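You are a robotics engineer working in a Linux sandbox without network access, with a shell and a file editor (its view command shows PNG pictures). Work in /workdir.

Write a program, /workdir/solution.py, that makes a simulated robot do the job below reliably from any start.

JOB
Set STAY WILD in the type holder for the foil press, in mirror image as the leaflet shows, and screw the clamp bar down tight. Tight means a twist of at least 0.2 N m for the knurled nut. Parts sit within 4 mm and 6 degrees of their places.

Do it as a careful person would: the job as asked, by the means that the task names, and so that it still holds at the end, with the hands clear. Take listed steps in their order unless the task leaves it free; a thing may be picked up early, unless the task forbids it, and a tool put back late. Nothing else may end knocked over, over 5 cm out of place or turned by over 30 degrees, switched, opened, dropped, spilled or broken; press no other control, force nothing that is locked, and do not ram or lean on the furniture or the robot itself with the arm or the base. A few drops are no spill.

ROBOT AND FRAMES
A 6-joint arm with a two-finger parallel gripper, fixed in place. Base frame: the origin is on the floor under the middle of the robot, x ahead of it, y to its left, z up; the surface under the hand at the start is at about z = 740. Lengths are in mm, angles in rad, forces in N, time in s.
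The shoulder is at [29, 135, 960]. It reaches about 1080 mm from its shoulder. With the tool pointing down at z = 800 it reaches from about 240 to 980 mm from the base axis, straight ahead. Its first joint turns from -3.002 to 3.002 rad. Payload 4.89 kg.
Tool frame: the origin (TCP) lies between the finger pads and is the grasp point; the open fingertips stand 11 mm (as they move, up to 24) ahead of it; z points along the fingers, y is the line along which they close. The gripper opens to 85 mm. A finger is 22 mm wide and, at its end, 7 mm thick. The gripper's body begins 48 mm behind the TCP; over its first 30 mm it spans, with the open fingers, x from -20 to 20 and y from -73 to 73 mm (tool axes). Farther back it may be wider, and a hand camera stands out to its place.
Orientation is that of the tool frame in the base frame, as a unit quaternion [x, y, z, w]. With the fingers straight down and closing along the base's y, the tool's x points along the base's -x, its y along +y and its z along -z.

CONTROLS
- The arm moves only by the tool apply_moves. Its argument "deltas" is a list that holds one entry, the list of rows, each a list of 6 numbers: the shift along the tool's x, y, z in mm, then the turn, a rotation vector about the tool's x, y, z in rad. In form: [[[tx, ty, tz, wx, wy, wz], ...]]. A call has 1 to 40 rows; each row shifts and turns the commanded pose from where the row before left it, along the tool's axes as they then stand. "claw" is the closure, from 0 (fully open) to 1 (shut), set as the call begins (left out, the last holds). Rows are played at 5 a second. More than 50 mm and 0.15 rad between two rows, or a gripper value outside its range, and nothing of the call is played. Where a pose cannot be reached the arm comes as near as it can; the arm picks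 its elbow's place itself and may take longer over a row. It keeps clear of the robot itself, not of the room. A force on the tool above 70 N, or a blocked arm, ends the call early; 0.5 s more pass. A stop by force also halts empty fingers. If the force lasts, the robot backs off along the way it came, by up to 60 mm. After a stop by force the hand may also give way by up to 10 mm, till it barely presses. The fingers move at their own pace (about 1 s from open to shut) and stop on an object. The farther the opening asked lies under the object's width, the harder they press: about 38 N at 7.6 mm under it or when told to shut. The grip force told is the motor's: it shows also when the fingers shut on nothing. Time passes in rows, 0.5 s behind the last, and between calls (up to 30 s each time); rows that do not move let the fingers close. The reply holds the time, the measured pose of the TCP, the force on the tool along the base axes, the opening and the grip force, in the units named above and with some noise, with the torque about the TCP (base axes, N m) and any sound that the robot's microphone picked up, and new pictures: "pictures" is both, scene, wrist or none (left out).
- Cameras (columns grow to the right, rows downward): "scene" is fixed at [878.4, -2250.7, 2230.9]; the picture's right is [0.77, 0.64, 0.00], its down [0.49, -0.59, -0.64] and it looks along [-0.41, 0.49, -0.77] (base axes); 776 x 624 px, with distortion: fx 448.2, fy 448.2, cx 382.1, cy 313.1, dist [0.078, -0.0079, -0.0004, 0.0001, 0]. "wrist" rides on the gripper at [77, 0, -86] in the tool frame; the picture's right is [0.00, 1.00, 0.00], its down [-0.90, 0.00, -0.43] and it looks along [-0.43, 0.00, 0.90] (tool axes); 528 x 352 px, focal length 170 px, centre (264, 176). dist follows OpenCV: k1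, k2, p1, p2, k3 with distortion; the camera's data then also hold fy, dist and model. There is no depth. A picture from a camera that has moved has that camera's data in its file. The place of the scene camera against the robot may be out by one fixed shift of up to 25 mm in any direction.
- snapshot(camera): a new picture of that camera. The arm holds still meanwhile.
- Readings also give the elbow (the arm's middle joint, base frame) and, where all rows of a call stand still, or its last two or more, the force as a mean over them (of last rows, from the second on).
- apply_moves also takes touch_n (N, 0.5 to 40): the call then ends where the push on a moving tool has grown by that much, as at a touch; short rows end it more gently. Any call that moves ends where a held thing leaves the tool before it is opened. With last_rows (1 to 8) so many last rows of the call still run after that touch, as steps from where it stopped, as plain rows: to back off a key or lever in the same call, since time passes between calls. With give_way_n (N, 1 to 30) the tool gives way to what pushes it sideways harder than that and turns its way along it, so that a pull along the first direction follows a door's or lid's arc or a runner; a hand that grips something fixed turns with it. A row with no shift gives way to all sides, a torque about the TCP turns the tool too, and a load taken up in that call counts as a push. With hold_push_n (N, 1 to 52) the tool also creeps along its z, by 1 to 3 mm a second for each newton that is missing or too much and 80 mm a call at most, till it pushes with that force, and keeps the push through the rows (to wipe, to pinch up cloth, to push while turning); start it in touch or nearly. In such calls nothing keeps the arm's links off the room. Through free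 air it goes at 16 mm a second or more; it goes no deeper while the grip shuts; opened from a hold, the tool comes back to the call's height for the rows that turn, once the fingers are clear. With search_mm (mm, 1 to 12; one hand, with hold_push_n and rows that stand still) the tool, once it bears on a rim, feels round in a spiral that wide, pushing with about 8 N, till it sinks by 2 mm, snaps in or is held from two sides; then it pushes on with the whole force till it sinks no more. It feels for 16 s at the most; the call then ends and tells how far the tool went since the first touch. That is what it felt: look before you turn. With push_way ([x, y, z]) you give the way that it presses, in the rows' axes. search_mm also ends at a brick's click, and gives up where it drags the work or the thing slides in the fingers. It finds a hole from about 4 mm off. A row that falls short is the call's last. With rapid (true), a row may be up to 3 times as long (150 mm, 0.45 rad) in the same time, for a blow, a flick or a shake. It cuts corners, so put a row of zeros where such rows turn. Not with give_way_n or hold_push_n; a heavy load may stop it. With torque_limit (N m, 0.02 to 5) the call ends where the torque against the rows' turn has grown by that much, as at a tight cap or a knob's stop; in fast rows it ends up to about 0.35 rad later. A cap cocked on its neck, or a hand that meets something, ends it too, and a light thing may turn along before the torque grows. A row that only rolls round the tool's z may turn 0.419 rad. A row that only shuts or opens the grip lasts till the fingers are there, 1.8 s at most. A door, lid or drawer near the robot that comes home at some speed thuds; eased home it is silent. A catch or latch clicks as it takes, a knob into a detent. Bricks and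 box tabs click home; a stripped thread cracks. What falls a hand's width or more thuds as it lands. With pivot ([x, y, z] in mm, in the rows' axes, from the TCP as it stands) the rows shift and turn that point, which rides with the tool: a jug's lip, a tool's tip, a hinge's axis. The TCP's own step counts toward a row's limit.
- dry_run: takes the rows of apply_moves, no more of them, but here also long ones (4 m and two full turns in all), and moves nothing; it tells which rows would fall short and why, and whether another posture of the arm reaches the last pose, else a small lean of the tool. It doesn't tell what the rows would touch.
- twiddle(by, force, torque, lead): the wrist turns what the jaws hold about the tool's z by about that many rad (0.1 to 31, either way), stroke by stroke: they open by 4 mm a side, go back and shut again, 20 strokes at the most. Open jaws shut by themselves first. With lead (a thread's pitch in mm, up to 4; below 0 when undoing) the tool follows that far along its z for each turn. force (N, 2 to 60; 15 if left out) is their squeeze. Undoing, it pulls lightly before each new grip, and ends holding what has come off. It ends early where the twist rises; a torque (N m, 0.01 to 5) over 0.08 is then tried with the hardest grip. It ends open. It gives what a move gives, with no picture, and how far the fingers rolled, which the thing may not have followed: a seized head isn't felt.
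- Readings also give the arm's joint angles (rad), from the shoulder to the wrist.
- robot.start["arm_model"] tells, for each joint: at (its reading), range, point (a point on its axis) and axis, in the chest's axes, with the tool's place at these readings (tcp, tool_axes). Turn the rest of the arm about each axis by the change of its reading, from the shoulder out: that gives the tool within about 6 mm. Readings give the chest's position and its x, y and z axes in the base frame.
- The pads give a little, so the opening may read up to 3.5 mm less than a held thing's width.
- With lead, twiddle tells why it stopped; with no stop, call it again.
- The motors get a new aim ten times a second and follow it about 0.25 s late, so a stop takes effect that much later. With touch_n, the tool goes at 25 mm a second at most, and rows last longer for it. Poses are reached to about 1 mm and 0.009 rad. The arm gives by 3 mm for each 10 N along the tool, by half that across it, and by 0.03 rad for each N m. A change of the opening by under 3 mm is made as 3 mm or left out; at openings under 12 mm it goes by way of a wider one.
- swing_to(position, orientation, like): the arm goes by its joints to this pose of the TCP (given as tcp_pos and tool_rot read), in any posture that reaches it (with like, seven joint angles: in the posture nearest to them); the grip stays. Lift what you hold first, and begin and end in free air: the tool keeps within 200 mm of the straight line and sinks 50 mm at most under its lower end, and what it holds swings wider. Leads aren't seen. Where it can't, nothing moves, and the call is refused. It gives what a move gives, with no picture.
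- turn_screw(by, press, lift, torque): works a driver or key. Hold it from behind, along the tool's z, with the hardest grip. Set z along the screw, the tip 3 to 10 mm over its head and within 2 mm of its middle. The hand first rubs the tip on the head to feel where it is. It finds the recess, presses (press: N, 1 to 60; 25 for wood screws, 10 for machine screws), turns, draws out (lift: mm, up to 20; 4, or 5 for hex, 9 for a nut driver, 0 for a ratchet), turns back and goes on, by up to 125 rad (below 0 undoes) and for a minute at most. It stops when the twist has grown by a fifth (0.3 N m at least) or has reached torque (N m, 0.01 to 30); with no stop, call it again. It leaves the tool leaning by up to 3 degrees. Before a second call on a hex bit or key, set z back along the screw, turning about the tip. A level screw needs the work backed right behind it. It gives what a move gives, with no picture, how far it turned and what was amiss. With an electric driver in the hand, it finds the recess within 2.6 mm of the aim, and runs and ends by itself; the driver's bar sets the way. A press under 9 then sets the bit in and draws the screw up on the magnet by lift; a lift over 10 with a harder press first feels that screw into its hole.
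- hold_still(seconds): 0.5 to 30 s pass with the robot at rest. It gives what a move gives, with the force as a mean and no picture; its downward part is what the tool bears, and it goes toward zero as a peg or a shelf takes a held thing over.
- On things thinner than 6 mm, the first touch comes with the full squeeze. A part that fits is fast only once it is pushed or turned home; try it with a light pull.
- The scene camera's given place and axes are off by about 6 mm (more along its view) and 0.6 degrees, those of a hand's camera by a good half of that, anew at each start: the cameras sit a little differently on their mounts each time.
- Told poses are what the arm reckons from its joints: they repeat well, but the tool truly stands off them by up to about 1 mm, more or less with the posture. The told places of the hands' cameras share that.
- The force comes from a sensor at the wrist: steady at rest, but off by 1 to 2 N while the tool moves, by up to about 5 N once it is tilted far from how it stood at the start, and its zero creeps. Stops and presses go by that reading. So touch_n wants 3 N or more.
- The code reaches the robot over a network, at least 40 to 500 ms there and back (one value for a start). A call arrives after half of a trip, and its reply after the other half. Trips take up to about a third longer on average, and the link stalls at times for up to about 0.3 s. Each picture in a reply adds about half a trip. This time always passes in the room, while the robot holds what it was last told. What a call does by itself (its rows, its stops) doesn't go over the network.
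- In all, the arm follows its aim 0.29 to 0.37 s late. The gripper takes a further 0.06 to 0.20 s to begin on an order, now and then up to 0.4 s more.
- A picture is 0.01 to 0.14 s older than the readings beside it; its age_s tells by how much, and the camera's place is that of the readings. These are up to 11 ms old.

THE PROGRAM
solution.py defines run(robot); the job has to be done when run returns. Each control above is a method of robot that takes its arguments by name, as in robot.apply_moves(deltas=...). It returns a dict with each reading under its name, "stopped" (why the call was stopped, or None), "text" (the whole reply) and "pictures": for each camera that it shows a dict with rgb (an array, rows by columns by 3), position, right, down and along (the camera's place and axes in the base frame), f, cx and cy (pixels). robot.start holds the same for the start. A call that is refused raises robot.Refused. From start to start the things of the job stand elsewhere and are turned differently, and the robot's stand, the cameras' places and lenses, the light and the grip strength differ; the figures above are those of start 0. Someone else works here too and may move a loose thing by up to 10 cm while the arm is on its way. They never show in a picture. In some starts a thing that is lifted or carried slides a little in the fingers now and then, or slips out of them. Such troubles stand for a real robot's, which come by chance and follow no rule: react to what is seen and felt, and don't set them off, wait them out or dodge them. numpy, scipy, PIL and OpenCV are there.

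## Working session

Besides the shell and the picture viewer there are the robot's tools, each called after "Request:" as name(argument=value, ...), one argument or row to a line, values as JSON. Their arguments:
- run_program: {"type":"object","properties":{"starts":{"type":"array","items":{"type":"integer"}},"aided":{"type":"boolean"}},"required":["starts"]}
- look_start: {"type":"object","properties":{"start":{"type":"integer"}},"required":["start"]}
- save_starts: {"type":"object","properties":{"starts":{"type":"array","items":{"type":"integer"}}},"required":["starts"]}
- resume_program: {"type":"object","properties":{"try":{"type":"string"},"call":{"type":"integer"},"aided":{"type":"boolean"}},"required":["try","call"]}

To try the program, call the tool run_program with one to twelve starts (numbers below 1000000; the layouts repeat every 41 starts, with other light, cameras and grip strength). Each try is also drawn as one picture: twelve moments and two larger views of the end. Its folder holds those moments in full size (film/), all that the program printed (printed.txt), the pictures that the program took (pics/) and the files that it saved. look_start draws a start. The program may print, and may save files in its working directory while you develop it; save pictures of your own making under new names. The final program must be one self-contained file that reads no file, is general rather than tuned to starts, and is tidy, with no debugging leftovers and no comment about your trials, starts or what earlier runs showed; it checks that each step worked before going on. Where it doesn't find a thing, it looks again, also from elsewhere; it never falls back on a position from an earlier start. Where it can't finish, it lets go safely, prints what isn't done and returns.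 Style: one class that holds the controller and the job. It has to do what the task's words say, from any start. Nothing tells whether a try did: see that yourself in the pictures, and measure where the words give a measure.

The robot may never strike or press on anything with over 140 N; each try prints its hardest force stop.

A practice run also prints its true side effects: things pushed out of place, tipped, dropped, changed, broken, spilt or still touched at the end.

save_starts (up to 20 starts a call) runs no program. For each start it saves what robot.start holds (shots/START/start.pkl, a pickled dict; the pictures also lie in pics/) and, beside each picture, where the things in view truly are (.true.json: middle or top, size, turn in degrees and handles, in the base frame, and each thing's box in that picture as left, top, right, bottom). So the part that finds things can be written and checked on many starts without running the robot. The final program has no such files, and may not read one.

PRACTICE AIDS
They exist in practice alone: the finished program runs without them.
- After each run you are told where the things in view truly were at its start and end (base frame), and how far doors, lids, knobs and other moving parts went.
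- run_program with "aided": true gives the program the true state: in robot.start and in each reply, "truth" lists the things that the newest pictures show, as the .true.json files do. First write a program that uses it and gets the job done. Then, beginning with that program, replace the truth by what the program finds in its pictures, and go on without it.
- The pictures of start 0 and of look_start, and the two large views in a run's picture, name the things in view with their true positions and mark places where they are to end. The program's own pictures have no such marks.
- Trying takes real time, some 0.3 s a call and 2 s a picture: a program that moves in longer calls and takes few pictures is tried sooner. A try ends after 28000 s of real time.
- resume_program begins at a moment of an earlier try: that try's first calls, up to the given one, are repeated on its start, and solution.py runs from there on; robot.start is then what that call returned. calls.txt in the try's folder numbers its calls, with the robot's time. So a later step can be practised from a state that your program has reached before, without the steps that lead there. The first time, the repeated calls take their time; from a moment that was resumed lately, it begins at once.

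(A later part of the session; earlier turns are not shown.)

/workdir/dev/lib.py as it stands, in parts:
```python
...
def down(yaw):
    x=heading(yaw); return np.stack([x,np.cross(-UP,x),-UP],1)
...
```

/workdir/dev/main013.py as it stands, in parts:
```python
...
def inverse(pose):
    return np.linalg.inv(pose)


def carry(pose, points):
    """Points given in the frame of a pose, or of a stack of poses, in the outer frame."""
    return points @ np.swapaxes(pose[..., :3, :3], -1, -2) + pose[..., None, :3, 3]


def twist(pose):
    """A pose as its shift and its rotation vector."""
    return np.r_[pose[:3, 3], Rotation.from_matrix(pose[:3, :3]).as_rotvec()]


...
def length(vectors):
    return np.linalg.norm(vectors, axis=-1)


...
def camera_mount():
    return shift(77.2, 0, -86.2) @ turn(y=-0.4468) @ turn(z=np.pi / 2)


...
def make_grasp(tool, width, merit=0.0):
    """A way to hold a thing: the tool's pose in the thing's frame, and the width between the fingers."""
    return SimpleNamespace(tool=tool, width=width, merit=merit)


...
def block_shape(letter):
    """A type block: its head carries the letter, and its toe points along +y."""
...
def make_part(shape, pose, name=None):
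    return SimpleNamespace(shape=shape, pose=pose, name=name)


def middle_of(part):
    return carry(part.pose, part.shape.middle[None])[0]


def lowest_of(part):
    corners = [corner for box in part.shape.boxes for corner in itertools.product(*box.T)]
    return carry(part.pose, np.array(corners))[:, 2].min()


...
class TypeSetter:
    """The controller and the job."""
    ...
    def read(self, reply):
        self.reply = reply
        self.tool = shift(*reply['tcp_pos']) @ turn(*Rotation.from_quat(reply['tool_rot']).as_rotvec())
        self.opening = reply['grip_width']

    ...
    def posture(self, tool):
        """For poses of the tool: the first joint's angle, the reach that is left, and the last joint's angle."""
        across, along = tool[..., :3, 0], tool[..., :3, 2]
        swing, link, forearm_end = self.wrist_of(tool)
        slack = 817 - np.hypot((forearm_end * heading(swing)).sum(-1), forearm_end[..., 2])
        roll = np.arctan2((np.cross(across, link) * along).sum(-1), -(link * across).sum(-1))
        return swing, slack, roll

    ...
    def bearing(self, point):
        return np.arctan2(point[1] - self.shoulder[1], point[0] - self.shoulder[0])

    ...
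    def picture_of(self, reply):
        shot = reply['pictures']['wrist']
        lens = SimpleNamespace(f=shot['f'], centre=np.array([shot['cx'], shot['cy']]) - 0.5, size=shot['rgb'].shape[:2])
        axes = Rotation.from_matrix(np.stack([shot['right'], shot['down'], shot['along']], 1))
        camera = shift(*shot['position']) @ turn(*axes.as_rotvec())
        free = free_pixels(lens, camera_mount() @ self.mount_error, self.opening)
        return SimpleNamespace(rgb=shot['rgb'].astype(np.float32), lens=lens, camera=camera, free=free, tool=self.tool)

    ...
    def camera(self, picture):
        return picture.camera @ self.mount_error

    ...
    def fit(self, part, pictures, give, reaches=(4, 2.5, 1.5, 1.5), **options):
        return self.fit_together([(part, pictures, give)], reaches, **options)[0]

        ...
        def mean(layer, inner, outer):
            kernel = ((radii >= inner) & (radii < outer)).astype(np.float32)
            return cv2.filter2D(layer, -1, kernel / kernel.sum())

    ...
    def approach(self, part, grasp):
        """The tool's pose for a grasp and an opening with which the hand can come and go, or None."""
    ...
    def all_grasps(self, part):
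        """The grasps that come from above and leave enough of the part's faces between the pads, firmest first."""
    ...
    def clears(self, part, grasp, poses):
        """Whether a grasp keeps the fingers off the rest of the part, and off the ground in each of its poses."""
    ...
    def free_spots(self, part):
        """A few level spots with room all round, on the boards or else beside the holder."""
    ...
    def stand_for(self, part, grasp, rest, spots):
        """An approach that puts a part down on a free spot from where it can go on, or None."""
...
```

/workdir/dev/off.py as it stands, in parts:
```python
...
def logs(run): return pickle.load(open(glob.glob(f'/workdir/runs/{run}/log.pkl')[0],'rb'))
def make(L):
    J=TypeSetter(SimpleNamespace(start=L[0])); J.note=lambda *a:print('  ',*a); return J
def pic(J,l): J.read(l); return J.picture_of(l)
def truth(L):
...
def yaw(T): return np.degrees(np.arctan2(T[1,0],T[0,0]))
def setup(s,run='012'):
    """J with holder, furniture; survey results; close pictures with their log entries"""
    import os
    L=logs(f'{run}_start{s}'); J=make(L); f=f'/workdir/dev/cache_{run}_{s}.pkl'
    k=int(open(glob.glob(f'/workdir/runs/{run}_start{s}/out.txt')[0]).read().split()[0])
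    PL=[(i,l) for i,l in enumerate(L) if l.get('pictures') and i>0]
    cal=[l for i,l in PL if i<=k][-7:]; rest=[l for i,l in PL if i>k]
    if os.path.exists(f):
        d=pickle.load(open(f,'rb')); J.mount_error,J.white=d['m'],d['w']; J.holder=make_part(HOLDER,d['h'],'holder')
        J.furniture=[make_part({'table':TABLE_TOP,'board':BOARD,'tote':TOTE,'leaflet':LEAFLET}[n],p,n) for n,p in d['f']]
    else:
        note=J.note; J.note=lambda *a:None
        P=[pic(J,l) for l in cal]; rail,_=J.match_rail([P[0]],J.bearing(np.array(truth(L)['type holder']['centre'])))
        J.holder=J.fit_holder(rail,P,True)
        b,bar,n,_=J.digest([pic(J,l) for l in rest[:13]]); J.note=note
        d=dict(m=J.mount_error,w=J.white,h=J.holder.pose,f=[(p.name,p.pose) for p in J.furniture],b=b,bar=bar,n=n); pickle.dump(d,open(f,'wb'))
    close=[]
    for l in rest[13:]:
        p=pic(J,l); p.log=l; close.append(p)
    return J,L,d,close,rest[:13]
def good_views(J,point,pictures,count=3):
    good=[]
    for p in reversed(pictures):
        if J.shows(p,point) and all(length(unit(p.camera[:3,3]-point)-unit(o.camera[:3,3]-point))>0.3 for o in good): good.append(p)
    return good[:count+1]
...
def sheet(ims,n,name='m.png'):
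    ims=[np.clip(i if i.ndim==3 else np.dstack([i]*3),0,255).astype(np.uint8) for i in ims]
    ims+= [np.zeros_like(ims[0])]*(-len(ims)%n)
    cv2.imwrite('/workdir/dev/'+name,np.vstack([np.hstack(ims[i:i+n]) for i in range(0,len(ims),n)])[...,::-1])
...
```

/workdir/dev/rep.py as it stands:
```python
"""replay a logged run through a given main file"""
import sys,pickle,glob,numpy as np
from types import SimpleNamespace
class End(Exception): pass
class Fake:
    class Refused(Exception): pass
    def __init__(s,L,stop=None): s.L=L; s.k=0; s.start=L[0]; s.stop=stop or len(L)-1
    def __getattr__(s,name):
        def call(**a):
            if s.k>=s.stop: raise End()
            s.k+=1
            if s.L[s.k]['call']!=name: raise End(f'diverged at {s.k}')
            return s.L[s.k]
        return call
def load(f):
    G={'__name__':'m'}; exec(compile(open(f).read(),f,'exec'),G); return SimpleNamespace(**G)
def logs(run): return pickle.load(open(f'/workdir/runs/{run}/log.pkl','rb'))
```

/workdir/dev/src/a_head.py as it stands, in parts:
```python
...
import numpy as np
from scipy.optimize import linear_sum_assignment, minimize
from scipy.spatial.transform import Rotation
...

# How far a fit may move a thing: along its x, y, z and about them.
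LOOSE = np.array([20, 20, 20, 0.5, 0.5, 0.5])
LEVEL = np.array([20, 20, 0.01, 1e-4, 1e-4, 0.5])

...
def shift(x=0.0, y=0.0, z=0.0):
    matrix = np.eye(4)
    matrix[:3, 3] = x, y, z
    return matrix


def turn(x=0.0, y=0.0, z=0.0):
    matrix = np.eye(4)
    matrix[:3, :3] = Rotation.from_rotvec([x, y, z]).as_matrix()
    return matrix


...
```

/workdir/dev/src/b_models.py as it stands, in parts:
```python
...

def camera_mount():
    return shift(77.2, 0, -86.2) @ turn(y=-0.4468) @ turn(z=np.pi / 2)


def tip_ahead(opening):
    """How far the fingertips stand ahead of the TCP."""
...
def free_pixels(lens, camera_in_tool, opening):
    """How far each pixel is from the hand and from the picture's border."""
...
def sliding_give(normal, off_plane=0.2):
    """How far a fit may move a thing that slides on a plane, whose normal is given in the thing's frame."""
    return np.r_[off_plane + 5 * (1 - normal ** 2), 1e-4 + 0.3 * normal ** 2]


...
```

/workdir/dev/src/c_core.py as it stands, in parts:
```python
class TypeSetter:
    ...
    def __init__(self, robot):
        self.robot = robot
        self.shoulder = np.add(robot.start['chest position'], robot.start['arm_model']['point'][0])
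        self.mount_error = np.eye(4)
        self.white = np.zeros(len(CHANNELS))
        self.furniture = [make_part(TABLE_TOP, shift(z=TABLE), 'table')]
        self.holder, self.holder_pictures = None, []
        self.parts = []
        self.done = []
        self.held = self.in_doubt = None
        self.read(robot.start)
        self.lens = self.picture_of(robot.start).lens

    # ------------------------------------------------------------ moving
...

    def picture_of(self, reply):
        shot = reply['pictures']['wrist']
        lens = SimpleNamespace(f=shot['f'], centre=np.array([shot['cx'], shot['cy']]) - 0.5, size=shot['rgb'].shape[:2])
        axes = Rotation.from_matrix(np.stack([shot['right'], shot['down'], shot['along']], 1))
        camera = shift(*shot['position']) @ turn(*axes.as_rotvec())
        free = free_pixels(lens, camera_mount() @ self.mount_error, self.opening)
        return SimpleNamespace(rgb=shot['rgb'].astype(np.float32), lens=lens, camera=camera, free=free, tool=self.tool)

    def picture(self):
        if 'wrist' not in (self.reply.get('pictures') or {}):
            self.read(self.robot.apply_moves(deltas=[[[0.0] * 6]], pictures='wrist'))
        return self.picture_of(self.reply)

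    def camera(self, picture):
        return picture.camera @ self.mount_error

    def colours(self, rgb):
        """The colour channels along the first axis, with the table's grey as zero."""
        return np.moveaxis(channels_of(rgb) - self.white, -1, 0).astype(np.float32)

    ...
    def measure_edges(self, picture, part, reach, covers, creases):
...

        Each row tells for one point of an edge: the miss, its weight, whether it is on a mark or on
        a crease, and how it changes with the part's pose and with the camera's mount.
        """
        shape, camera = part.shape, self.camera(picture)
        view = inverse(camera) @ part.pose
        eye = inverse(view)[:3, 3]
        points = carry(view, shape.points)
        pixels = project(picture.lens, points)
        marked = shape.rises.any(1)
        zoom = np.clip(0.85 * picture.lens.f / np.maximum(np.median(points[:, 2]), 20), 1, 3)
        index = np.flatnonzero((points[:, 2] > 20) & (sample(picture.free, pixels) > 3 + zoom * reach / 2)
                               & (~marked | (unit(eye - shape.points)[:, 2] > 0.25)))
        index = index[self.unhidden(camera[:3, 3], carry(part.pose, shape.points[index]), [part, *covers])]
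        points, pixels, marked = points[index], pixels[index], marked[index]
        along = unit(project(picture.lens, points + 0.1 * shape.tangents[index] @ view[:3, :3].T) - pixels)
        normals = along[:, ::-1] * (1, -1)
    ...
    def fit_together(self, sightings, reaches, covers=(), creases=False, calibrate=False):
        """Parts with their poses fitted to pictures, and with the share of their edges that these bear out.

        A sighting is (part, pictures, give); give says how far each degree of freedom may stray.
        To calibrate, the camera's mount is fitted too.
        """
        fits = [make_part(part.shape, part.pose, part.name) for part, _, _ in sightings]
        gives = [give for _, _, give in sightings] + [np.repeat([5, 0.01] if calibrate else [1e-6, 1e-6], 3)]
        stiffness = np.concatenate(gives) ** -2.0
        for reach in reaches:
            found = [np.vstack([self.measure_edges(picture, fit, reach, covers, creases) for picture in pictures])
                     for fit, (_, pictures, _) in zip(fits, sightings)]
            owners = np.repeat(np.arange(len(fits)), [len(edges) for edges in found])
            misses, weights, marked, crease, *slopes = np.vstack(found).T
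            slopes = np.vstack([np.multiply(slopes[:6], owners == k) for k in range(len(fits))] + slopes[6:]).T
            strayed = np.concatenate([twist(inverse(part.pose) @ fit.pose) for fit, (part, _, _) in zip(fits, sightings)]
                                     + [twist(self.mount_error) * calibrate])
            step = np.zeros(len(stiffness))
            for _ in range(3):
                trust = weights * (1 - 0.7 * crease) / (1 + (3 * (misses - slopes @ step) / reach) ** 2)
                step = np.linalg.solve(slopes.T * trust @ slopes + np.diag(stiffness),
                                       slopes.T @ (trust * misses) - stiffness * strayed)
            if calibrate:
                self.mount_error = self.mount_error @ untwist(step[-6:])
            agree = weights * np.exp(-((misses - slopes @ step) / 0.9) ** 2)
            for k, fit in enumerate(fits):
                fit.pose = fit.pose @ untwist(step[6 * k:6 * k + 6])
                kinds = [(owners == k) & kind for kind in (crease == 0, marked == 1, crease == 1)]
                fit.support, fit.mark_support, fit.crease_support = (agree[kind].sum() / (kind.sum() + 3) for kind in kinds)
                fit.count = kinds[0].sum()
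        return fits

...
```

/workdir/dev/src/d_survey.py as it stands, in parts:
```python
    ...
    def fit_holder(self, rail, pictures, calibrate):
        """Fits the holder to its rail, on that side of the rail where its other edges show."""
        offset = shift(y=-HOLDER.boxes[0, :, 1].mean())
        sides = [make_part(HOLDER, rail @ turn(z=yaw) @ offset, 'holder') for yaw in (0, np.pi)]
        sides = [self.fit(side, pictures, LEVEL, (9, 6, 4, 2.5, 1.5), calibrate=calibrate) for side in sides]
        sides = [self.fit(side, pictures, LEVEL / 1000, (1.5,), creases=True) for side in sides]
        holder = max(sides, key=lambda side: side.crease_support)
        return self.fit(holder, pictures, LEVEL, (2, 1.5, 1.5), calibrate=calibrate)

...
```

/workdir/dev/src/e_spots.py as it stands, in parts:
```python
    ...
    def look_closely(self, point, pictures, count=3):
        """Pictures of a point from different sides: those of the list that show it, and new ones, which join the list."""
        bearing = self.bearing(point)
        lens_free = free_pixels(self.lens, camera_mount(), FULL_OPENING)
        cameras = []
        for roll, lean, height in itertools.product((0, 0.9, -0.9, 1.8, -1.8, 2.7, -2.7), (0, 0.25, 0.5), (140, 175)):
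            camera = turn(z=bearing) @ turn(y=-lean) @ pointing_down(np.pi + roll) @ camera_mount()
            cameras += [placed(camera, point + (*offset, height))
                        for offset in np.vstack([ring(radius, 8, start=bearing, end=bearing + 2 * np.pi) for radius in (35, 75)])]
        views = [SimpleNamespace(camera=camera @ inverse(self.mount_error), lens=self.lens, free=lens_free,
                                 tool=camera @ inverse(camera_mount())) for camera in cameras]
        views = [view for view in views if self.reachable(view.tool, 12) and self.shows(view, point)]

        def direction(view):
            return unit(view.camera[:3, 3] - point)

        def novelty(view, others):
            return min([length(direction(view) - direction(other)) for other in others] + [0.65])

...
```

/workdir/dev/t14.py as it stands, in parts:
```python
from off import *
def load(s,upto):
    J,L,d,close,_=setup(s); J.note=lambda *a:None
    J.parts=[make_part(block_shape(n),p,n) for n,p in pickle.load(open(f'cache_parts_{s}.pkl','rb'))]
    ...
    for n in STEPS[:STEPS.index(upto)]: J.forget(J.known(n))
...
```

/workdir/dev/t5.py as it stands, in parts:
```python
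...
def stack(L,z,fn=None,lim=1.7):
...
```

View /workdir/dev/m.png

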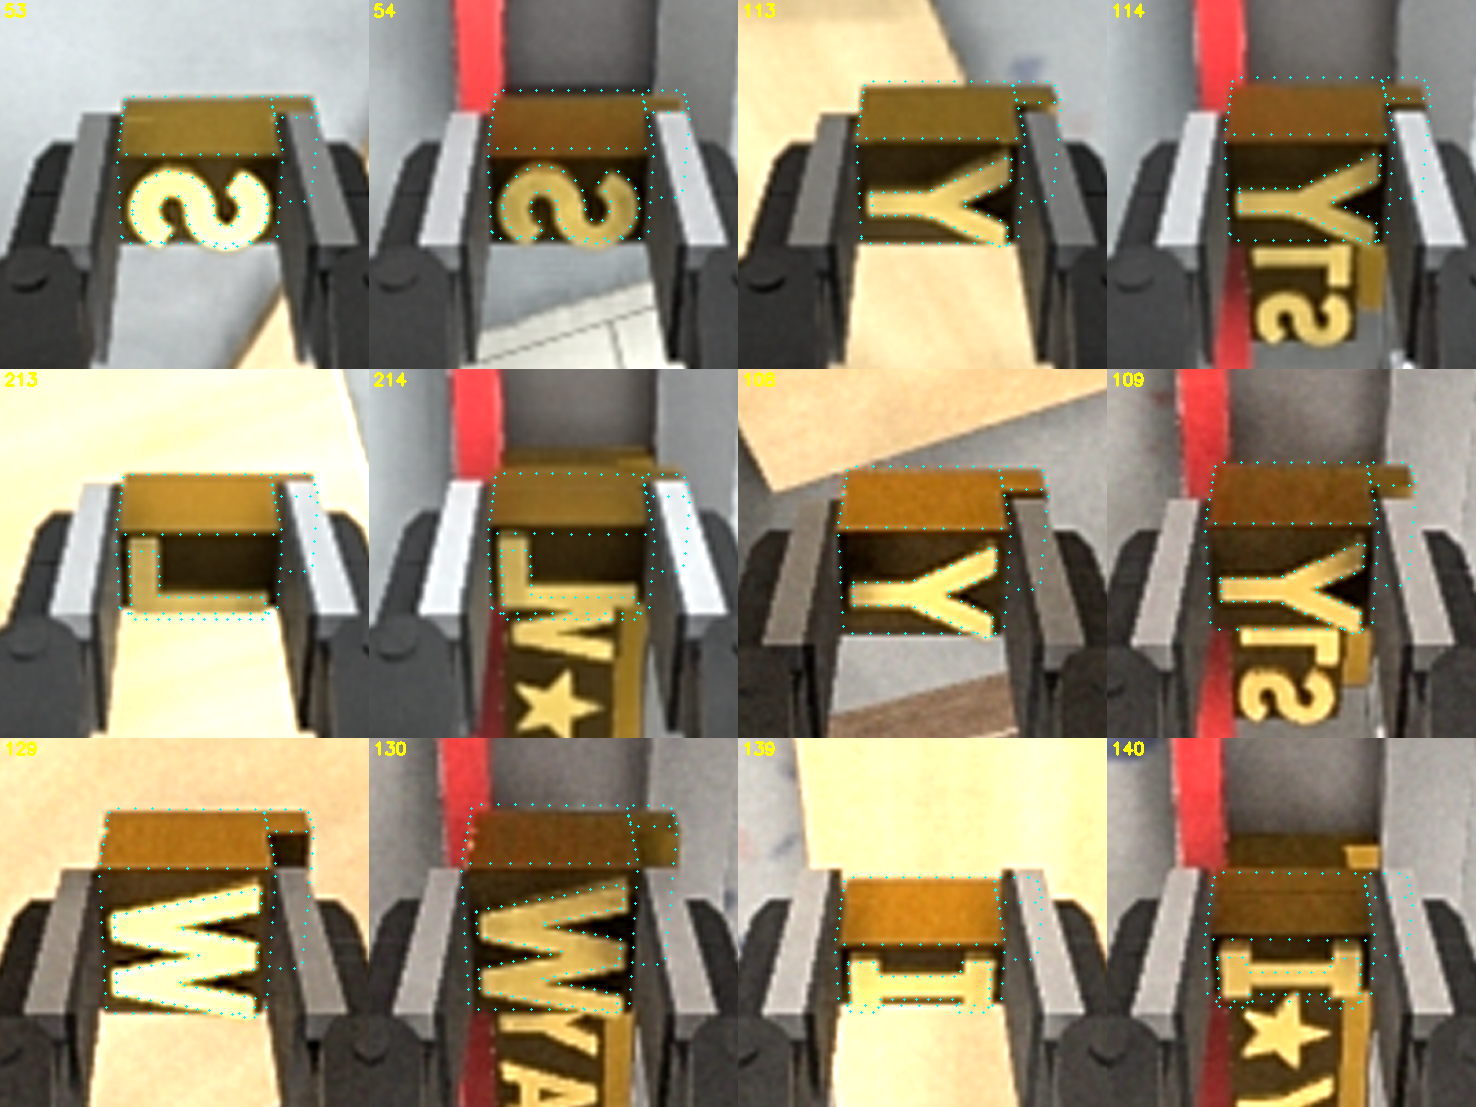

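```bash
cd /workdir/dev; cat > t18.py <<'EOF'
from off import *
L=logs('013_start8'); J=make(L); rows=[]
for k,l in enumerate(L):
    if l.get('pictures'):
        p=pic(J,l); d=twist(inverse(camera_mount())@inverse(J.tool)@p.camera)*[1,1,1,1000,1000,1000]; rows.append(d)
        if 48<k<70 or 110<k<116: print(k,d,l['pictures']['wrist'].get('age_s'),l['tcp_pos'],l['tool_rot'],l['pictures']['wrist']['position'])
print(np.mean(rows,0),np.std(rows,0))
print(L[54]['text'])
EOF
python t18.py
```

```text
49 [ 0.53  0.19  0.54  0.99 -0.86 -0.24] 0.035 [736.9, 361.2, 808.2] [0.593, 0.796, 0.115, 0.047] [696.8 423.7 896.2]
50 [-0.43 -0.19 -0.26  1.3  -0.34  0.39] 0.024 [524.9, 708.3, 813.4] [0.985, -0.174, 0.0, 0.002] [597.9 682.5 899.8]
51 [-0.32 -0.41 -0.13  1.1  -0.21 -0.18] 0.03 [526.8, 710.2, 775.1] [0.983, -0.183, 0.0, 0.002] [599.4 682.9 861.3]
53 [-0.19 -0.27 -0.29  1.48 -0.16  0.05] 0.037 [526.6, 710.0, 814.3] [0.983, -0.183, 0.0, 0.002] [599.1 682.6 900.7]
54 [-0.56  0.86  0.51  1.69  0.21 -1.3 ] 0.034 [662.4, 476.0, 830.6] [-0.21, 0.977, -0.003, -0.027] [597.7 445.7 920.7]
59 [-0.31  1.03  0.28  3.    0.71 -1.43] 0.054 [662.0, 475.8, 828.3] [-0.209, 0.978, -0.004, -0.017] [595.4 445.7 917.3]
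60 [ 0.26 -0.36 -0.    0.28 -0.35 -0.2 ] 0.029 [723.9, 252.3, 822.3] [0.947, 0.322, -0.002, -0.001] [785.9 299.3 908.1]
61 [ 0.55  0.1  -0.17  2.55  0.12  0.05] 0.055 [724.3, 252.4, 782.5] [0.945, 0.326, -0.001, 0.003] [785.4 300.1 868.6]
63 [ 0.19 -0.01 -0.    2.52 -0.01  0.17] 0.052 [723.9, 252.0, 822.2] [0.945, 0.326, -0.001, 0.003] [784.8 300.  908.1]
64 [-0.29  0.99  0.23  2.23  0.65 -0.38] 0.04 [644.5, 468.1, 831.3] [-0.207, 0.978, -0.004, -0.026] [579.3 438.6 921.6]
67 [-0.4   0.86  0.59  3.25 -0.34 -0.13] 0.045 [716.1, 243.2, 817.4] [-0.177, 0.984, 0.002, 0.015] [642.4 215.5 901.1]
111 [-0.65  0.22  0.08  3.79  0.97  0.32] 0.024 [266.4, 614.1, 782.4] [0.838, -0.546, 0.002, -0.001] [297.7 544.  868.8]
113 [-0.69  0.48 -0.24  3.94  0.33 -0.09] 0.032 [266.1, 613.7, 822.3] [0.838, -0.546, 0.002, -0.001] [297.4 543.7 909.1]
114 [-0.48  1.11  0.62  2.34 -0.43  0.1 ] 0.049 [604.3, 449.4, 829.9] [-0.208, 0.978, -0.006, -0.03] [540.1 420.2 920.5]
[-0.16  0.71  0.37  2.31 -0.18 -0.02] [0.45 0.41 0.24 0.87 0.8  0.84]
t: 180.1
tcp_pos: [662.4, 476.0, 830.6]
tool_rot: [-0.21, 0.977, -0.003, -0.027]
wrist_force: [0.0, 0.4, -0.4]
wrist_torque: [-0.05, 0.02, 0.0]
grip_width: 27.9
finger_force: 44.6
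joint angles: [0.49, 0.833, 0.0, 1.182, 1.962, 1.562, 0.066]
elbow: [334.0, 154.0, 1246.0]
joints allow a turn about the tool's z of: [2.967, -3.142]
chest position: [0.0, 0.0, 960.0]
chest axes: [[1.0, 0.0, 0.0], [0.0, 1.0, 0.0], [0.0, 0.0, 1.0]]
```

```bash
cd /workdir/dev; cat > t18.py <<'EOF'
from off import *
for run in ('013_start8','013_start19','013_start13'):
    L=logs(run); J=make(L); X=[];D=[];A=[]
    for k,l in enumerate(L):
        if l.get('pictures'):
            p=pic(J,l); t=p.camera@inverse(camera_mount()); D.append(t[:3,3]-J.tool[:3,3]); X.append(J.tool); A.append(twist(J.tool@inverse(t))[3:]*1000)
    X=np.array(X);D=np.array(D);A=np.array(A)
    # model: D = R a + b
    M=np.concatenate([X[:,:3,:3],np.tile(np.eye(3),(len(X),1,1))],2).reshape(-1,6)
    c=np.linalg.lstsq(M,D.ravel(),rcond=None)[0]; r=(D.ravel()-M@c).reshape(-1,3)
    print(run,'raw',D.mean(0),D.std(0),'fit',c,'res',r.std(0))
    c=np.linalg.lstsq(M,A.ravel(),rcond=None)[0]; r=(A.ravel()-M@c).reshape(-1,3)
    print('   rot',A.mean(0),A.std(0),'fit',c,'res',r.std(0))
    if run.endswith('8'):
        for i in range(0,60,2): print(X[i,:3,3],round(yaw(X[i])),D[i],A[i])
EOF
python t18.py
```

```text
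013_start8 raw [ 0.83  0.03 -0.19] [0.2  0.21 0.16] fit [-0.23 -0.01  0.19  0.7  -0.02 -0.  ] res [0.15 0.16 0.16]
   rot [ 0.9  -1.37  0.08] [1.45 1.39 0.86] fit [ 0.01 -2.09  0.14  0.43 -0.23  0.21] res [0.77 0.81 0.84]
[ 550.2  105.7 1026.7] 180 [ 0.86 -0.3  -0.33] [ 0.49 -1.62 -0.5 ]
[ 561.3  392.  1095.3] -142 [ 0.93  0.14 -0.42] [ 1.95 -1.84  0.16]
[559.3 399.5 890. ] 118 [ 0.87 -0.03 -0.11] [ 0.42 -0.63  0.58]
[558.1 400.  890.2] -101 [ 0.7   0.16 -0.38] [ 2.26 -2.22 -0.3 ]
[558.7 399.3 890.3] 13 [ 0.32  0.25 -0.35] [-0.71  0.67  0.85]
[ 686.7  107.1 1095.3] -170 [ 1.13  0.05 -0.25] [ 1.21 -2.56  1.17]
[ 459.   494.3 1095.9] -129 [ 0.76  0.08 -0.4 ] [ 3.48 -0.76  1.09]
[  34.2  635.1 1094.1] -88 [ 0.91  0.38 -0.11] [2.42 0.61 1.07]
[341.  701.4 955.3] -112 [ 0.78  0.3  -0.12] [ 3.3  -0.26 -0.01]
[632.4 492.  955.6] -139 [ 1.05  0.05 -0.13] [ 1.15 -1.16  1.17]
[796.  172.9 955.5] -167 [ 1.11 -0.02 -0.28] [ 1.73 -2.46 -0.9 ]
[790.9 184.9 829.4] 148 [ 1.05 -0.3  -0.08] [-2.08 -0.71 -1.5 ]
[801.3 199.4 814.7] 98 [ 0.89 -0.49  0.08] [-2.34  0.81  1.43]
[650.6 305.2 813.4] 104 [ 0.73 -0.19 -0.06] [-1.15 -0.28  0.56]
[759.5 351.5 814.5] 105 [ 0.83 -0.39 -0.11] [-1.73 -0.47  0.06]
[504.3 678.4 805.8] 134 [ 0.64 -0.48 -0.38] [-0.15 -1.76 -2.  ]
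[447.5 653.5 814.3] 83 [ 0.64 -0.1  -0.25] [-1.94  1.8  -0.39]
[360.8 461.  814.4] 86 [ 0.55 -0.39 -0.21] [-1.71  0.4  -0.07]
[322.4 603.9 814.5] 88 [ 0.9  -0.11 -0.1 ] [-2.58 -1.28  1.84]
[199.5 498.1 805.8] 98 [ 0.72 -0.19 -0.33] [-1.05 -0.32  1.55]
[253.8 664.  799.5] 102 [ 0.82 -0.29 -0.2 ] [-1.3  -1.91 -0.34]
[215.6 738.9 813.2] 102 [ 0.65 -0.17 -0.16] [-2.37 -1.77  0.75]
[884.5 134.3 813.1] 91 [ 0.61 -0.28 -0.12] [-0.42 -0.39  0.53]
[866.6 188.3 809.8] 94 [ 0.87 -0.13 -0.07] [-0.67 -0.64 -0.2 ]
[826.8 311.6 808.2] 107 [ 0.92 -0.38 -0.22] [-1.36 -0.37 -1.52]
[524.9 708.3 813.4] -20 [0.53 0.32 0.05] [0.32 1.27 0.5 ]
[526.6 710.  814.3] -21 [0.53 0.01 0.03] [0.41 1.42 0.11]
[662.  475.8 828.3] -156 [ 0.8   0.15 -0.06] [ 1.16 -2.77 -1.59]
[724.3 252.4 782.5] 38 [ 0.51 -0.32  0.  ] [-1.47  2.09 -0.02]
[644.5 468.1 831.3] -156 [0.82 0.13 0.  ] [ 0.49 -2.23 -0.61]
013_start19 raw [-0.19  0.6  -0.19] [0.21 0.19 0.16] fit [-0.18 -0.03  0.28 -0.18  0.52  0.08] res [0.17 0.15 0.16]
   rot [1.56 0.54 0.33] [1.3  1.73 0.78] fit [ 0.1  -2.02  0.19  0.81  0.31  0.48] res [0.76 0.78 0.78]
013_start13 raw [ 0.23  0.72 -0.14] [0.2  0.22 0.17] fit [-0.23  0.06  0.18  0.16  0.63  0.02] res [0.15 0.15 0.16]
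   rot [ 0.24  0.03 -0.59] [1.59 1.4  0.84] fit [ 0.01 -2.   -0.16 -0.29  0.77 -0.73] res [0.81 0.81 0.83]
```

```bash
cd /workdir/dev; cat > t16.py <<'EOF'
from rep import *
M=load('main013.py'); np.set_printoptions(precision=2,suppress=True,linewidth=200,sign=' ',floatmode='fixed')
for run in sys.argv[1:]:
    L=logs(run); J=M.TypeSetter(Fake(L)); rec=pickle.load(open(f'hold_{run}.pkl','rb')); last=None; line=''
    for kind,k,name,pose,w,i,me in rec:
        if kind=='hold':
            J.mount_error=me; J.read(L[k]); p=J.picture_of(L[k])
            if i!=last: P0=pose; last=i; print(line); line=f'{k:4d} {name[:6]:6s}'; rel=M.inverse(J.tool)@p.camera
            p.camera=J.tool@rel
            sh=M.NUT if 'nut' in name else M.BAR if name=='bar' else M.block_shape(name)
            e=M.make_part(sh,J.tool@P0); ax=np.abs(P0[2,:3])
            b=J.fit(e,[p],np.r_[0.3+5*(ax>0.8),1e-2,1e-2,1e-2],(4,2.5,1.5))
            d=lambda f:(M.inverse(J.tool)@f.pose)[:3,3]-P0[:3,3]
            line+=f' | {d(b)[2]:5.2f} s {b.support:.2f}'
        elif kind in('down','touched down'):
            J.read(L[k]); dz=(J.tool@P0)[2,3]-(J.tool@pose)[2,3]
            line+=f' || touch {w[2]+dz:5.2f}'
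    print(line)
EOF
python t16.py 013_start8 013_start13 | paste - - | column -t -s$'\t'
```

```text
bash: column: command not found
```

```bash
cd /workdir/dev; python t16.py 013_start8 013_start13
```

```text
  53 S      |  0.06 s 0.68 |  0.15 s 0.67 || touch  0.16
  63 T      |  0.25 s 0.68 |  0.39 s 0.62 |  0.20 s 0.69 || touch  0.32
  78 T      |  0.45 s 0.65 |  0.89 s 0.63 |  0.48 s 0.64 || touch  0.03
  93 T      | -0.12 s 0.66 | -0.11 s 0.74 || touch -0.16
 103 A      | -0.16 s 0.59 | -0.29 s 0.60 || touch -0.13
 113 Y      | -0.17 s 0.62 | -0.56 s 0.67 || touch  0.91
 123 *      | -0.60 s 0.60 | -0.73 s 0.64 || touch  0.73
 133 W      | -0.30 s 0.65 | -0.44 s 0.69 || touch  0.63
 143 I      |  0.18 s 0.61 |  0.49 s 0.60 |  0.59 s 0.53 || touch  0.47
 158 I      | -0.32 s 0.56 | -0.75 s 0.54 || touch  0.53
 168 L      |  0.46 s 0.57 |  0.94 s 0.39 |  0.23 s 0.60 || touch  1.01
 183 L      | -0.57 s 0.45 |  0.77 s 0.48 | -0.22 s 0.53 || touch  0.96
 198 L      | -1.05 s 0.41 |  0.44 s 0.50 | -1.10 s 0.40 || touch  0.92
 213 L      |  0.53 s 0.52 |  3.38 s 0.50 |  2.27 s 0.49 || touch  3.37
 228 L      | -0.34 s 0.47 |  1.15 s 0.48 | -0.37 s 0.46 || touch  1.04
 243 L      | -0.01 s 0.48 |  1.12 s 0.44 |  0.38 s 0.66 || touch  0.97
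 258 L      |  0.01 s 0.51 |  1.07 s 0.44 |  0.19 s 0.52 || touch  1.02
 275 L      | -0.96 s 0.41 |  0.25 s 0.50 | -0.95 s 0.41 || touch  0.76
 290 L      | -0.55 s 0.55 |  0.38 s 0.52 | -0.05 s 0.58 || touch  0.58
 305 L      | -0.51 s 0.52 |  0.37 s 0.47 || touch  0.40
 315 D      |  0.61 s 0.59 |  1.47 s 0.62 |  0.94 s 0.44 || touch  0.87
 330 D      | -1.10 s 0.44 | -0.80 s 0.67 || touch -0.25
 339 bar    |  0.50 s 0.83 | -0.10 s 0.82
 348 first  | -0.32 s 0.67 | -0.41 s 0.68
 378 second | -1.14 s 0.56 | -1.51 s 0.64

  48 S      |  0.27 s 0.72 |  0.51 s 0.75 |  0.29 s 0.72 || touch  0.62
  63 S      | -0.89 s 0.67 | -0.67 s 0.71 || touch  0.91
  73 T      |  0.12 s 0.65 |  4.01 s 0.65 |  3.56 s 0.73 || touch  4.24
  88 T      | -0.23 s 0.69 |  3.12 s 0.79 || touch  4.04
  98 A      |  0.13 s 0.72 |  0.17 s 0.76 || touch  1.03
 108 Y      | -0.25 s 0.73 |  1.06 s 0.79 || touch  2.07
 119 *      | -0.40 s 0.68 | -0.63 s 0.69 || touch  0.81
 129 W      |  0.01 s 0.69 | -0.04 s 0.71 || touch  1.64
 139 I      |  0.37 s 0.66 |  3.28 s 0.65 || touch  4.35
 149 L      | -0.56 s 0.57 | -0.67 s 0.42 | -1.07 s 0.51 || touch  0.08
 165 L      | -0.07 s 0.49 |  1.27 s 0.47 |  0.64 s 0.68 || touch  0.18
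 228 L      | -0.73 s 0.43 | -0.01 s 0.50 || touch  1.30
 238 D      | -0.27 s 0.61 |  0.26 s 0.55
 265 D      | -0.32 s 0.63 | -0.29 s 0.79 || touch  0.87
 277 D      | -0.37 s 0.44 | -0.04 s 0.69 || touch 23.16 || touch 20.79 || touch  0.49
 292 bar    |  0.96 s 0.88 | -0.32 s 0.86
 302 first  |  0.22 s 0.62 |  0.70 s 0.71
 326 second |  0.54 s 0.58 |  0.96 s 0.68
```

```bash
cd /workdir/dev
python - <<'EOF'
import re
def sub(f,a,b,n=1):
    s=open('src/'+f).read(); assert s.count(a)>=1,(f,a); 
    if n==1: assert s.count(a)==1,(f,a,s.count(a))
    open('src/'+f,'w').write(s.replace(a,b))
sub('a_head.py','from scipy.optimize','from scipy.linalg import block_diag\nfrom scipy.optimize')
sub('a_head.py','''# How far a fit may move a thing: along its x, y, z and about them.
LOOSE = np.array([20, 20, 20, 0.5, 0.5, 0.5])
LEVEL = np.array([20, 20, 0.01, 1e-4, 1e-4, 0.5])''','''# A give is a matrix that says how far a fit may move a thing: along its x, y, z and about them.
LOOSE = np.diag([20, 20, 20, 0.5, 0.5, 0.5])
LEVEL = np.diag([20, 20, 0.01, 1e-4, 1e-4, 0.5])
FIXED = 1e-6 * np.eye(6)
MOUNT_GIVE = np.diag([5, 5, 5, 0.01, 0.01, 0.01])''')
sub('b_models.py','''def camera_mount():
    return shift(77.2, 0, -86.2) @ turn(y=-0.4468) @ turn(z=np.pi / 2)


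''','')
sub('b_models.py','''    """How far a fit may move a thing that slides on a plane, whose normal is given in the thing's frame."""
    return np.r_[off_plane + 5 * (1 - normal ** 2), 1e-4 + 0.3 * normal ** 2]''','''    """The give of a thing that slides on a plane, whose normal is given in the thing's frame."""
    along = np.outer(normal, normal)
    return block_diag(off_plane * along + 5 * (np.eye(3) - along), 1e-4 * np.eye(3) + 0.3 * along)''')
sub('c_core.py','''        self.mount_error = np.eye(4)
        self.white''','''        self.white''')
sub('c_core.py','''        self.lens = self.picture_of(robot.start).lens
''','''        shot = robot.start['pictures']['wrist']
        axes = Rotation.from_matrix(np.stack([shot['right'], shot['down'], shot['along']], 1))
        self.mount = self.told_mount = inverse(self.tool) @ shift(*shot['position']) @ turn(*axes.as_rotvec())
        self.lens = SimpleNamespace(f=shot['f'], centre=np.array([shot['cx'], shot['cy']]) - 0.5,
                                    size=shot['rgb'].shape[:2])
''')
s=open('src/c_core.py').read()
a=s.index('    def picture_of'); b=s.index('    def colours')
s=s[:a]+'''    def picture(self):
        """A picture from where the hand is."""
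        if 'wrist' not in (self.reply.get('pictures') or {}):
            self.read(self.robot.apply_moves(deltas=[[[0.0] * 6]], pictures='wrist'))
        return SimpleNamespace(rgb=self.reply['pictures']['wrist']['rgb'].astype(np.float32), tool=self.tool,
                               free=free_pixels(self.lens, self.mount, self.opening))

    def camera(self, picture):
        return picture.tool @ self.mount

'''+s[b:]
s=s.replace('picture.lens','self.lens')
s=s.replace('''        gives = [give for _, _, give in sightings] + [np.repeat([5, 0.01] if calibrate else [1e-6, 1e-6], 3)]
        stiffness = np.concatenate(gives) ** -2.0
''','''        gives = [give for _, _, give in sightings] + [MOUNT_GIVE if calibrate else FIXED]
        stiffness = block_diag(*[np.linalg.inv(give @ give.T) for give in gives])
''')
s=s.replace("[twist(self.mount_error) * calibrate]","[twist(inverse(self.told_mount) @ self.mount) * calibrate]")
s=s.replace("np.diag(stiffness),\n                                       slopes.T @ (trust * misses) - stiffness * strayed)","stiffness,\n                                       slopes.T @ (trust * misses) - stiffness @ strayed)")
s=s.replace("self.mount_error = self.mount_error @","self.mount = self.mount @")
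s=s.replace('''        A sighting is (part, pictures, give); give says how far each degree of freedom may stray.
        To calibrate, the camera's mount is fitted too.''','''        A sighting is (part, pictures, give). To calibrate, the camera's mount is fitted too.''')
open('src/c_core.py','w').write(s)
for f in ('d_survey.py','e_spots.py','f_ident.py'):
    s=open('src/'+f).read()
    s=s.replace('picture.lens','self.lens').replace('camera_mount()','self.mount').replace('self.mount_error = np.eye(4)','self.mount = self.told_mount').replace('LEVEL / 1000','FIXED')
    s=s.replace('twist(self.mount_error)','twist(inverse(self.told_mount) @ self.mount)')
    s=s.replace('''[SimpleNamespace(camera=camera @ inverse(self.mount_error), lens=self.lens, free=lens_free,
                                 tool=camera @ inverse(self.mount)) for camera in cameras]''','''[SimpleNamespace(tool=camera @ inverse(self.mount), free=lens_free) for camera in cameras]''')
    s=s.replace('view.camera[:3, 3]','self.camera(view)[:3, 3]')
    open('src/'+f,'w').write(s)
EOF
grep -n "mount_error\|camera_mount\|\.lens\b" src/*.py | grep -v self.lens; cat t8.py | head -60; cat d1.py
```

```text
from off import *
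NAME={l:('star type block' if l=='*' else f'letter {l.lower()} type block') for l in LINE}
def draw(J,p,part,R=40,Z=3):
    Z=Z*min(1,carry(inverse(J.camera(p)),middle_of(part)[None])[0,2]/150); c=project(p.lens,carry(inverse(J.camera(p)),middle_of(part)[None]))[0]
    M=np.array([[Z,0,120-Z*c[0]],[0,Z,120-Z*c[1]]],float); im=cv2.warpAffine(p.rgb,M,(240,240),flags=cv2.INTER_CUBIC)
    cam=J.camera(p); pts=carry(part.pose,part.shape.points)
    pts=pts[J.unhidden(cam[:3,3],pts,[part])]; im=np.clip(im,0,255).astype(np.uint8).copy()
    for q in project(p.lens,carry(inverse(cam),pts)): cv2.circle(im,tuple(np.round(M@np.r_[q,1]).astype(int).tolist()),1,(0,0,255),-1)
    return im
def recal(J,d,close):
    S=[]
    for b in d['b']:
        b=b+12*UP; g=good_views(J,b,close); fits=J.read_block(b,g,LINE)
        if fits:
            f=max(fits.values(),key=lambda f:f.evidence)
            if f.mark_support>0.45 and f.pose[2,2]>0.8: S.append((f,[p for p in close if J.shows(p,middle_of(f))],LOOSE))
    J.fit_together(S,(3,2.5,2,1.5,1.5),calibrate=True); return len(S)
if __name__=='__main__':
  ims=[]
  for s in [int(a) for a in sys.argv[1:]] or STARTS:
    J,L,d,close,_=setup(s); T=truth(L); J.note=lambda *a:None
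    n=recal(J,d,close); out=[]
    for b in d['b']:
        b=b+12*UP; g=good_views(J,b,close); t0=time.time()
        fits=J.read_block(b,g,LINE); r=sorted(fits.values(),key=lambda f:-f.evidence)
        tl=min(LINE,key=lambda l:length(np.array(T[NAME[l]]['centre'][:2])-b[:2])); t=T[NAME[tl]]
        if not r: print(s,tl,'NONE'); continue
        f=r[0]; c=carry(f.pose,np.array([[0,0,11.5]]))[0]
        e=c-t['centre']; tilt=np.degrees(np.arccos(f.pose[2,2])); ey=(yaw(f.pose)-t['yaw']+180)%360-180
        bad=f.name!=tl or length(e)>3 or abs(tilt-t['tilt'])>3 or (abs(ey)>3 and t['tilt']<45)
        if bad or t['tilt']>45: print(s,tl,len(g),'BAD' if bad else '   ',e.round(1),'tilt %.1f/%d yaw %.1f'%(tilt,t['tilt'],ey),[(x.name,round(x.evidence),round(float(x.support),2),round(float(x.mark_support),2)) for x in r[:3]],'%.1fs'%(time.time()-t0))
        else: out.append('%s %d/%d m%.2f/%.2f'%(tl,f.evidence,r[1].evidence if r[1:] else 0,f.mark_support,max([x.mark_support for x in r[1:]]+[0])))
        if bad: ims+=[draw(J,p,f) for p in (g*3)[:3]]
    print(s,n,' | '.join(out))
  if ims: sheet(ims[:42],6)
def dev(J):
    J.find_holder(); J.note('holder', J.holder.pose[:3,3], J.holder.support, twist(J.mount_error)*[1,1,1,100,100,100])
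    blocks, bar, nuts, _ = J.survey()
    spots = blocks + [p for p, v in nuts[:2]]
    J.parts = [make_part(LUMP, shift(*p)) for p in spots]
    spots.sort(key=lambda p: abs(J.bearing(p) - J.bearing(J.tool[:3,3])))
    pics = []
    for p in spots:
        n = len(pics); g = J.look_closely(p + 12*UP, pics); J.note('spot', p, len(g), len(pics) - n)
```

```bash
cd /workdir/dev; sed -i 's/def pic(J,l): J.read(l); return J.picture_of(l)/def pic(J,l): J.read(l); return J.picture()/; s/J.mount_error,J.white=d\[.m.\],d\[.w.\]/J.mount,J.white=J.told_mount@d["m"],d["w"]/; s/m=J.mount_error/m=inverse(J.told_mount)@J.mount/; s/p\.lens/J.lens/g' off.py t8.py
cat > t19.py <<'EOF'
from t14 import *
import collections
for s,n in ((15,'W'),(18,'L'),(4,'Y'),(5,'S'),(6,'L'),(23,'S'),(6,'D')):
    J,p=load(s,n); t0=time.time()
    G=J.all_grasps(p); U=[g for g in G if J.clears(p,g,[shift(),p.pose])]; t1=time.time()
    ok=[]
    for i,g in enumerate(U):
        for f in (0,np.pi):
            a=J.approach(p,make_grasp(g.tool@turn(z=f),g.width,g.merit))
            if a: ok.append((i,a))
    t2=time.time()
    print(s,n,'r',round(length(p.pose[:2,3]-J.shoulder[:2])),'yaw rel',round((yaw(p.pose)-np.degrees(J.bearing(p.pose[:3,3])))%360),'grasps',len(G),'usable',len(U),'ok',len(ok),'first',ok[0][0] if ok else None,'%.1f %.1f'%(t1-t0,t2-t1))
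    spots=J.free_spots(p)
    for i,a in sorted(ok,key=lambda x:-x[1].merit)[:3]:
        print('    ',i,round(a.merit,2),a.grasp.width,a.opening,'tilt',round(np.degrees(np.arccos(-a.tool[2,2]))),np.round(J.posture(a.tool),2),bool(J.stand_for(p,a.grasp,shift(),spots)),[round(length(x[:2]-J.shoulder[:2])) for x in spots])
EOF
python t19.py
```

```text
15 W r 946 yaw rel 73 grasps 7957 usable 2862 ok 52 first 1483 1.0 3.4
     1538 -1.0 28 48 tilt 30 [ 1.04  4.49 -1.54] True [797, 824, 826]
     1538 -1.0 28 48 tilt 30 [1.04 4.49 1.61] True [797, 824, 826]
     1550 -1.02 28 48 tilt 30 [ 1.04  4.86 -1.54] True [797, 824, 826]
18 L r 1026 yaw rel 214 grasps 7789 usable 3183 ok 332 first 1406 1.0 4.3
     1406 -0.4 28 48 tilt 30 [ 0.98  5.49 -0.74] True [791, 818, 747]
     1437 -0.44 28 48 tilt 32 [ 0.98  5.15 -0.73] True [791, 818, 747]
     1439 -0.44 28 48 tilt 30 [ 0.98  4.75 -0.74] True [791, 818, 747]
4 Y r 805 yaw rel 274 grasps 7574 usable 2902 ok 36 first 2276 1.0 6.7
     2495 -3.84 28 48 tilt 41 [ 1.14 41.24  1.15] True [754, 627, 789]
     2495 -3.93 28 48 tilt 41 [ 1.14 41.24 -1.99] False [754, 627, 789]
     2810 -4.14 28 48 tilt 48 [ 1.12 36.94  1.08] True [754, 627, 789]
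5 S r 980 yaw rel 6 grasps 7896 usable 3198 ok 626 first 710 1.1 6.7
     710 0.88 28 48 tilt 15 [ 0.92 12.21 -0.25] True [834, 839, 806]
     750 0.82 28 48 tilt 15 [ 0.93 10.5  -0.25] True [834, 839, 806]
     859 0.65 28 48 tilt 15 [ 0.92 13.92 -0.25] True [834, 839, 806]
6 L r 992 yaw rel 199 grasps 7789 usable 3183 ok 529 first 577 1.0 5.6
     577 0.83 28 48 tilt 17 [ 0.98  4.89 -0.49] True [763, 784, 740]
     577 0.62 28 48 tilt 17 [0.98 4.89 2.66] True [763, 784, 740]
     855 0.6 28 48 tilt 17 [ 0.99  6.05 -0.48] True [763, 784, 740]
23 S r 987 yaw rel 84 grasps 7896 usable 3198 ok 83 first 874 1.1 7.6
     889 -1.33 19.0 28.0 tilt 37 [ 1.14 78.28 -0.03] True [745, 778, 803]
     874 -1.4 19.0 28.0 tilt 37 [ 1.14 79.58 -0.03] True [745, 778, 803]
     1180 -1.63 19.0 28.0 tilt 37 [ 1.14 80.59 -0.03] True [745, 778, 803]
6 D r 889 yaw rel 184 grasps 7521 usable 2748 ok 0 first None 1.0 3.2
```

```bash
cd /workdir/dev; cat > t20.py <<'EOF'
from t14 import *
ims=[]
for s,n in ((6,'D'),(23,'S'),(4,'Y')):
    J,L,d,close,_=setup(s); J2,p=load(s,n)
    g=good_views(J,middle_of(p),close)
    ims+=[x.rgb for x in g[:3]]
    tote=[f for f in J.furniture if f.name=='tote'][0]
    print(s,n,carry(inverse(tote.pose),middle_of(p)[None]),(inverse(tote.pose)@p.pose)[:3,:3].round(2),lowest_of(p))
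sheet(ims,3)
EOF
python t20.py
```

```text
Traceback (most recent call last):
  File "/workdir/dev/t20.py", line 5, in <module>
    g=good_views(J,middle_of(p),close)
  File "/workdir/dev/off.py", line 40, in good_views
    if J.shows(p,point) and all(length(unit(p.camera[:3,3]-point)-unit(o.camera[:3,3]-point))>0.3 for o in good): good.append(p)
                            ~~~^^^^^^^^^^^^^^^^^^^^^^^^^^^^^^^^^^^^^^^^^^^^^^^^^^^^^^^^^^^^^^^^^^^^^^^^^^^^^^^^^
  File "/workdir/dev/off.py", line 40, in <genexpr>
    if J.shows(p,point) and all(length(unit(p.camera[:3,3]-point)-unit(o.camera[:3,3]-point))>0.3 for o in good): good.append(p)
                                            ^^^^^^^^
AttributeError: 'types.SimpleNamespace' object has no attribute 'camera'
```

View /workdir/dev/m.png

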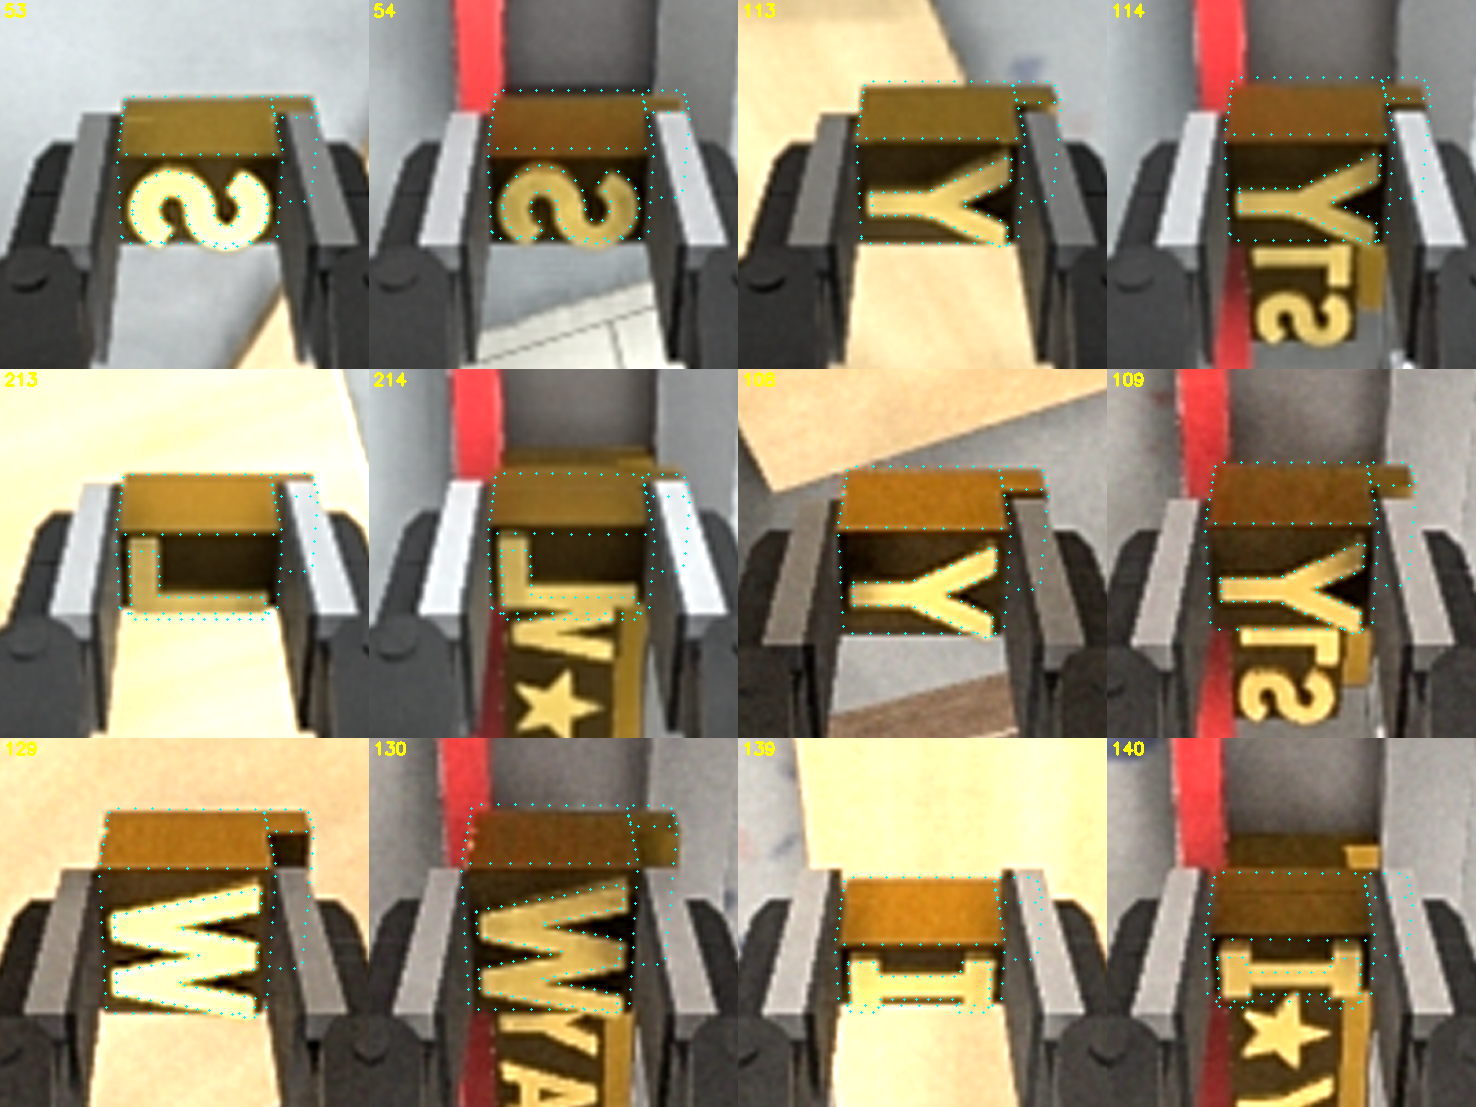

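```bash
cd /workdir/dev; sed -i 's/unit(p.camera\[:3,3\]-point)-unit(o.camera\[:3,3\]-point)/unit(J.camera(p)[:3,3]-point)-unit(J.camera(o)[:3,3]-point)/' off.py; python t20.py
```

```text
6 D [[-158.27  112.16   16.53]] [[-0.57 -0.73  0.38]
 [ 0.79 -0.61 -0.01]
 [ 0.24  0.29  0.93]] 740.0787732817981
23 S [[-165.12  -60.4    11.12]] [[ 0.92 -0.38  0.  ]
 [ 0.38  0.92  0.  ]
 [-0.    0.    1.  ]] 741.1181737295376
4 Y [[-154.28  151.76   16.25]] [[-0.69  0.64  0.33]
 [-0.69 -0.73 -0.01]
 [ 0.23 -0.24  0.94]] 739.5243177782376
```

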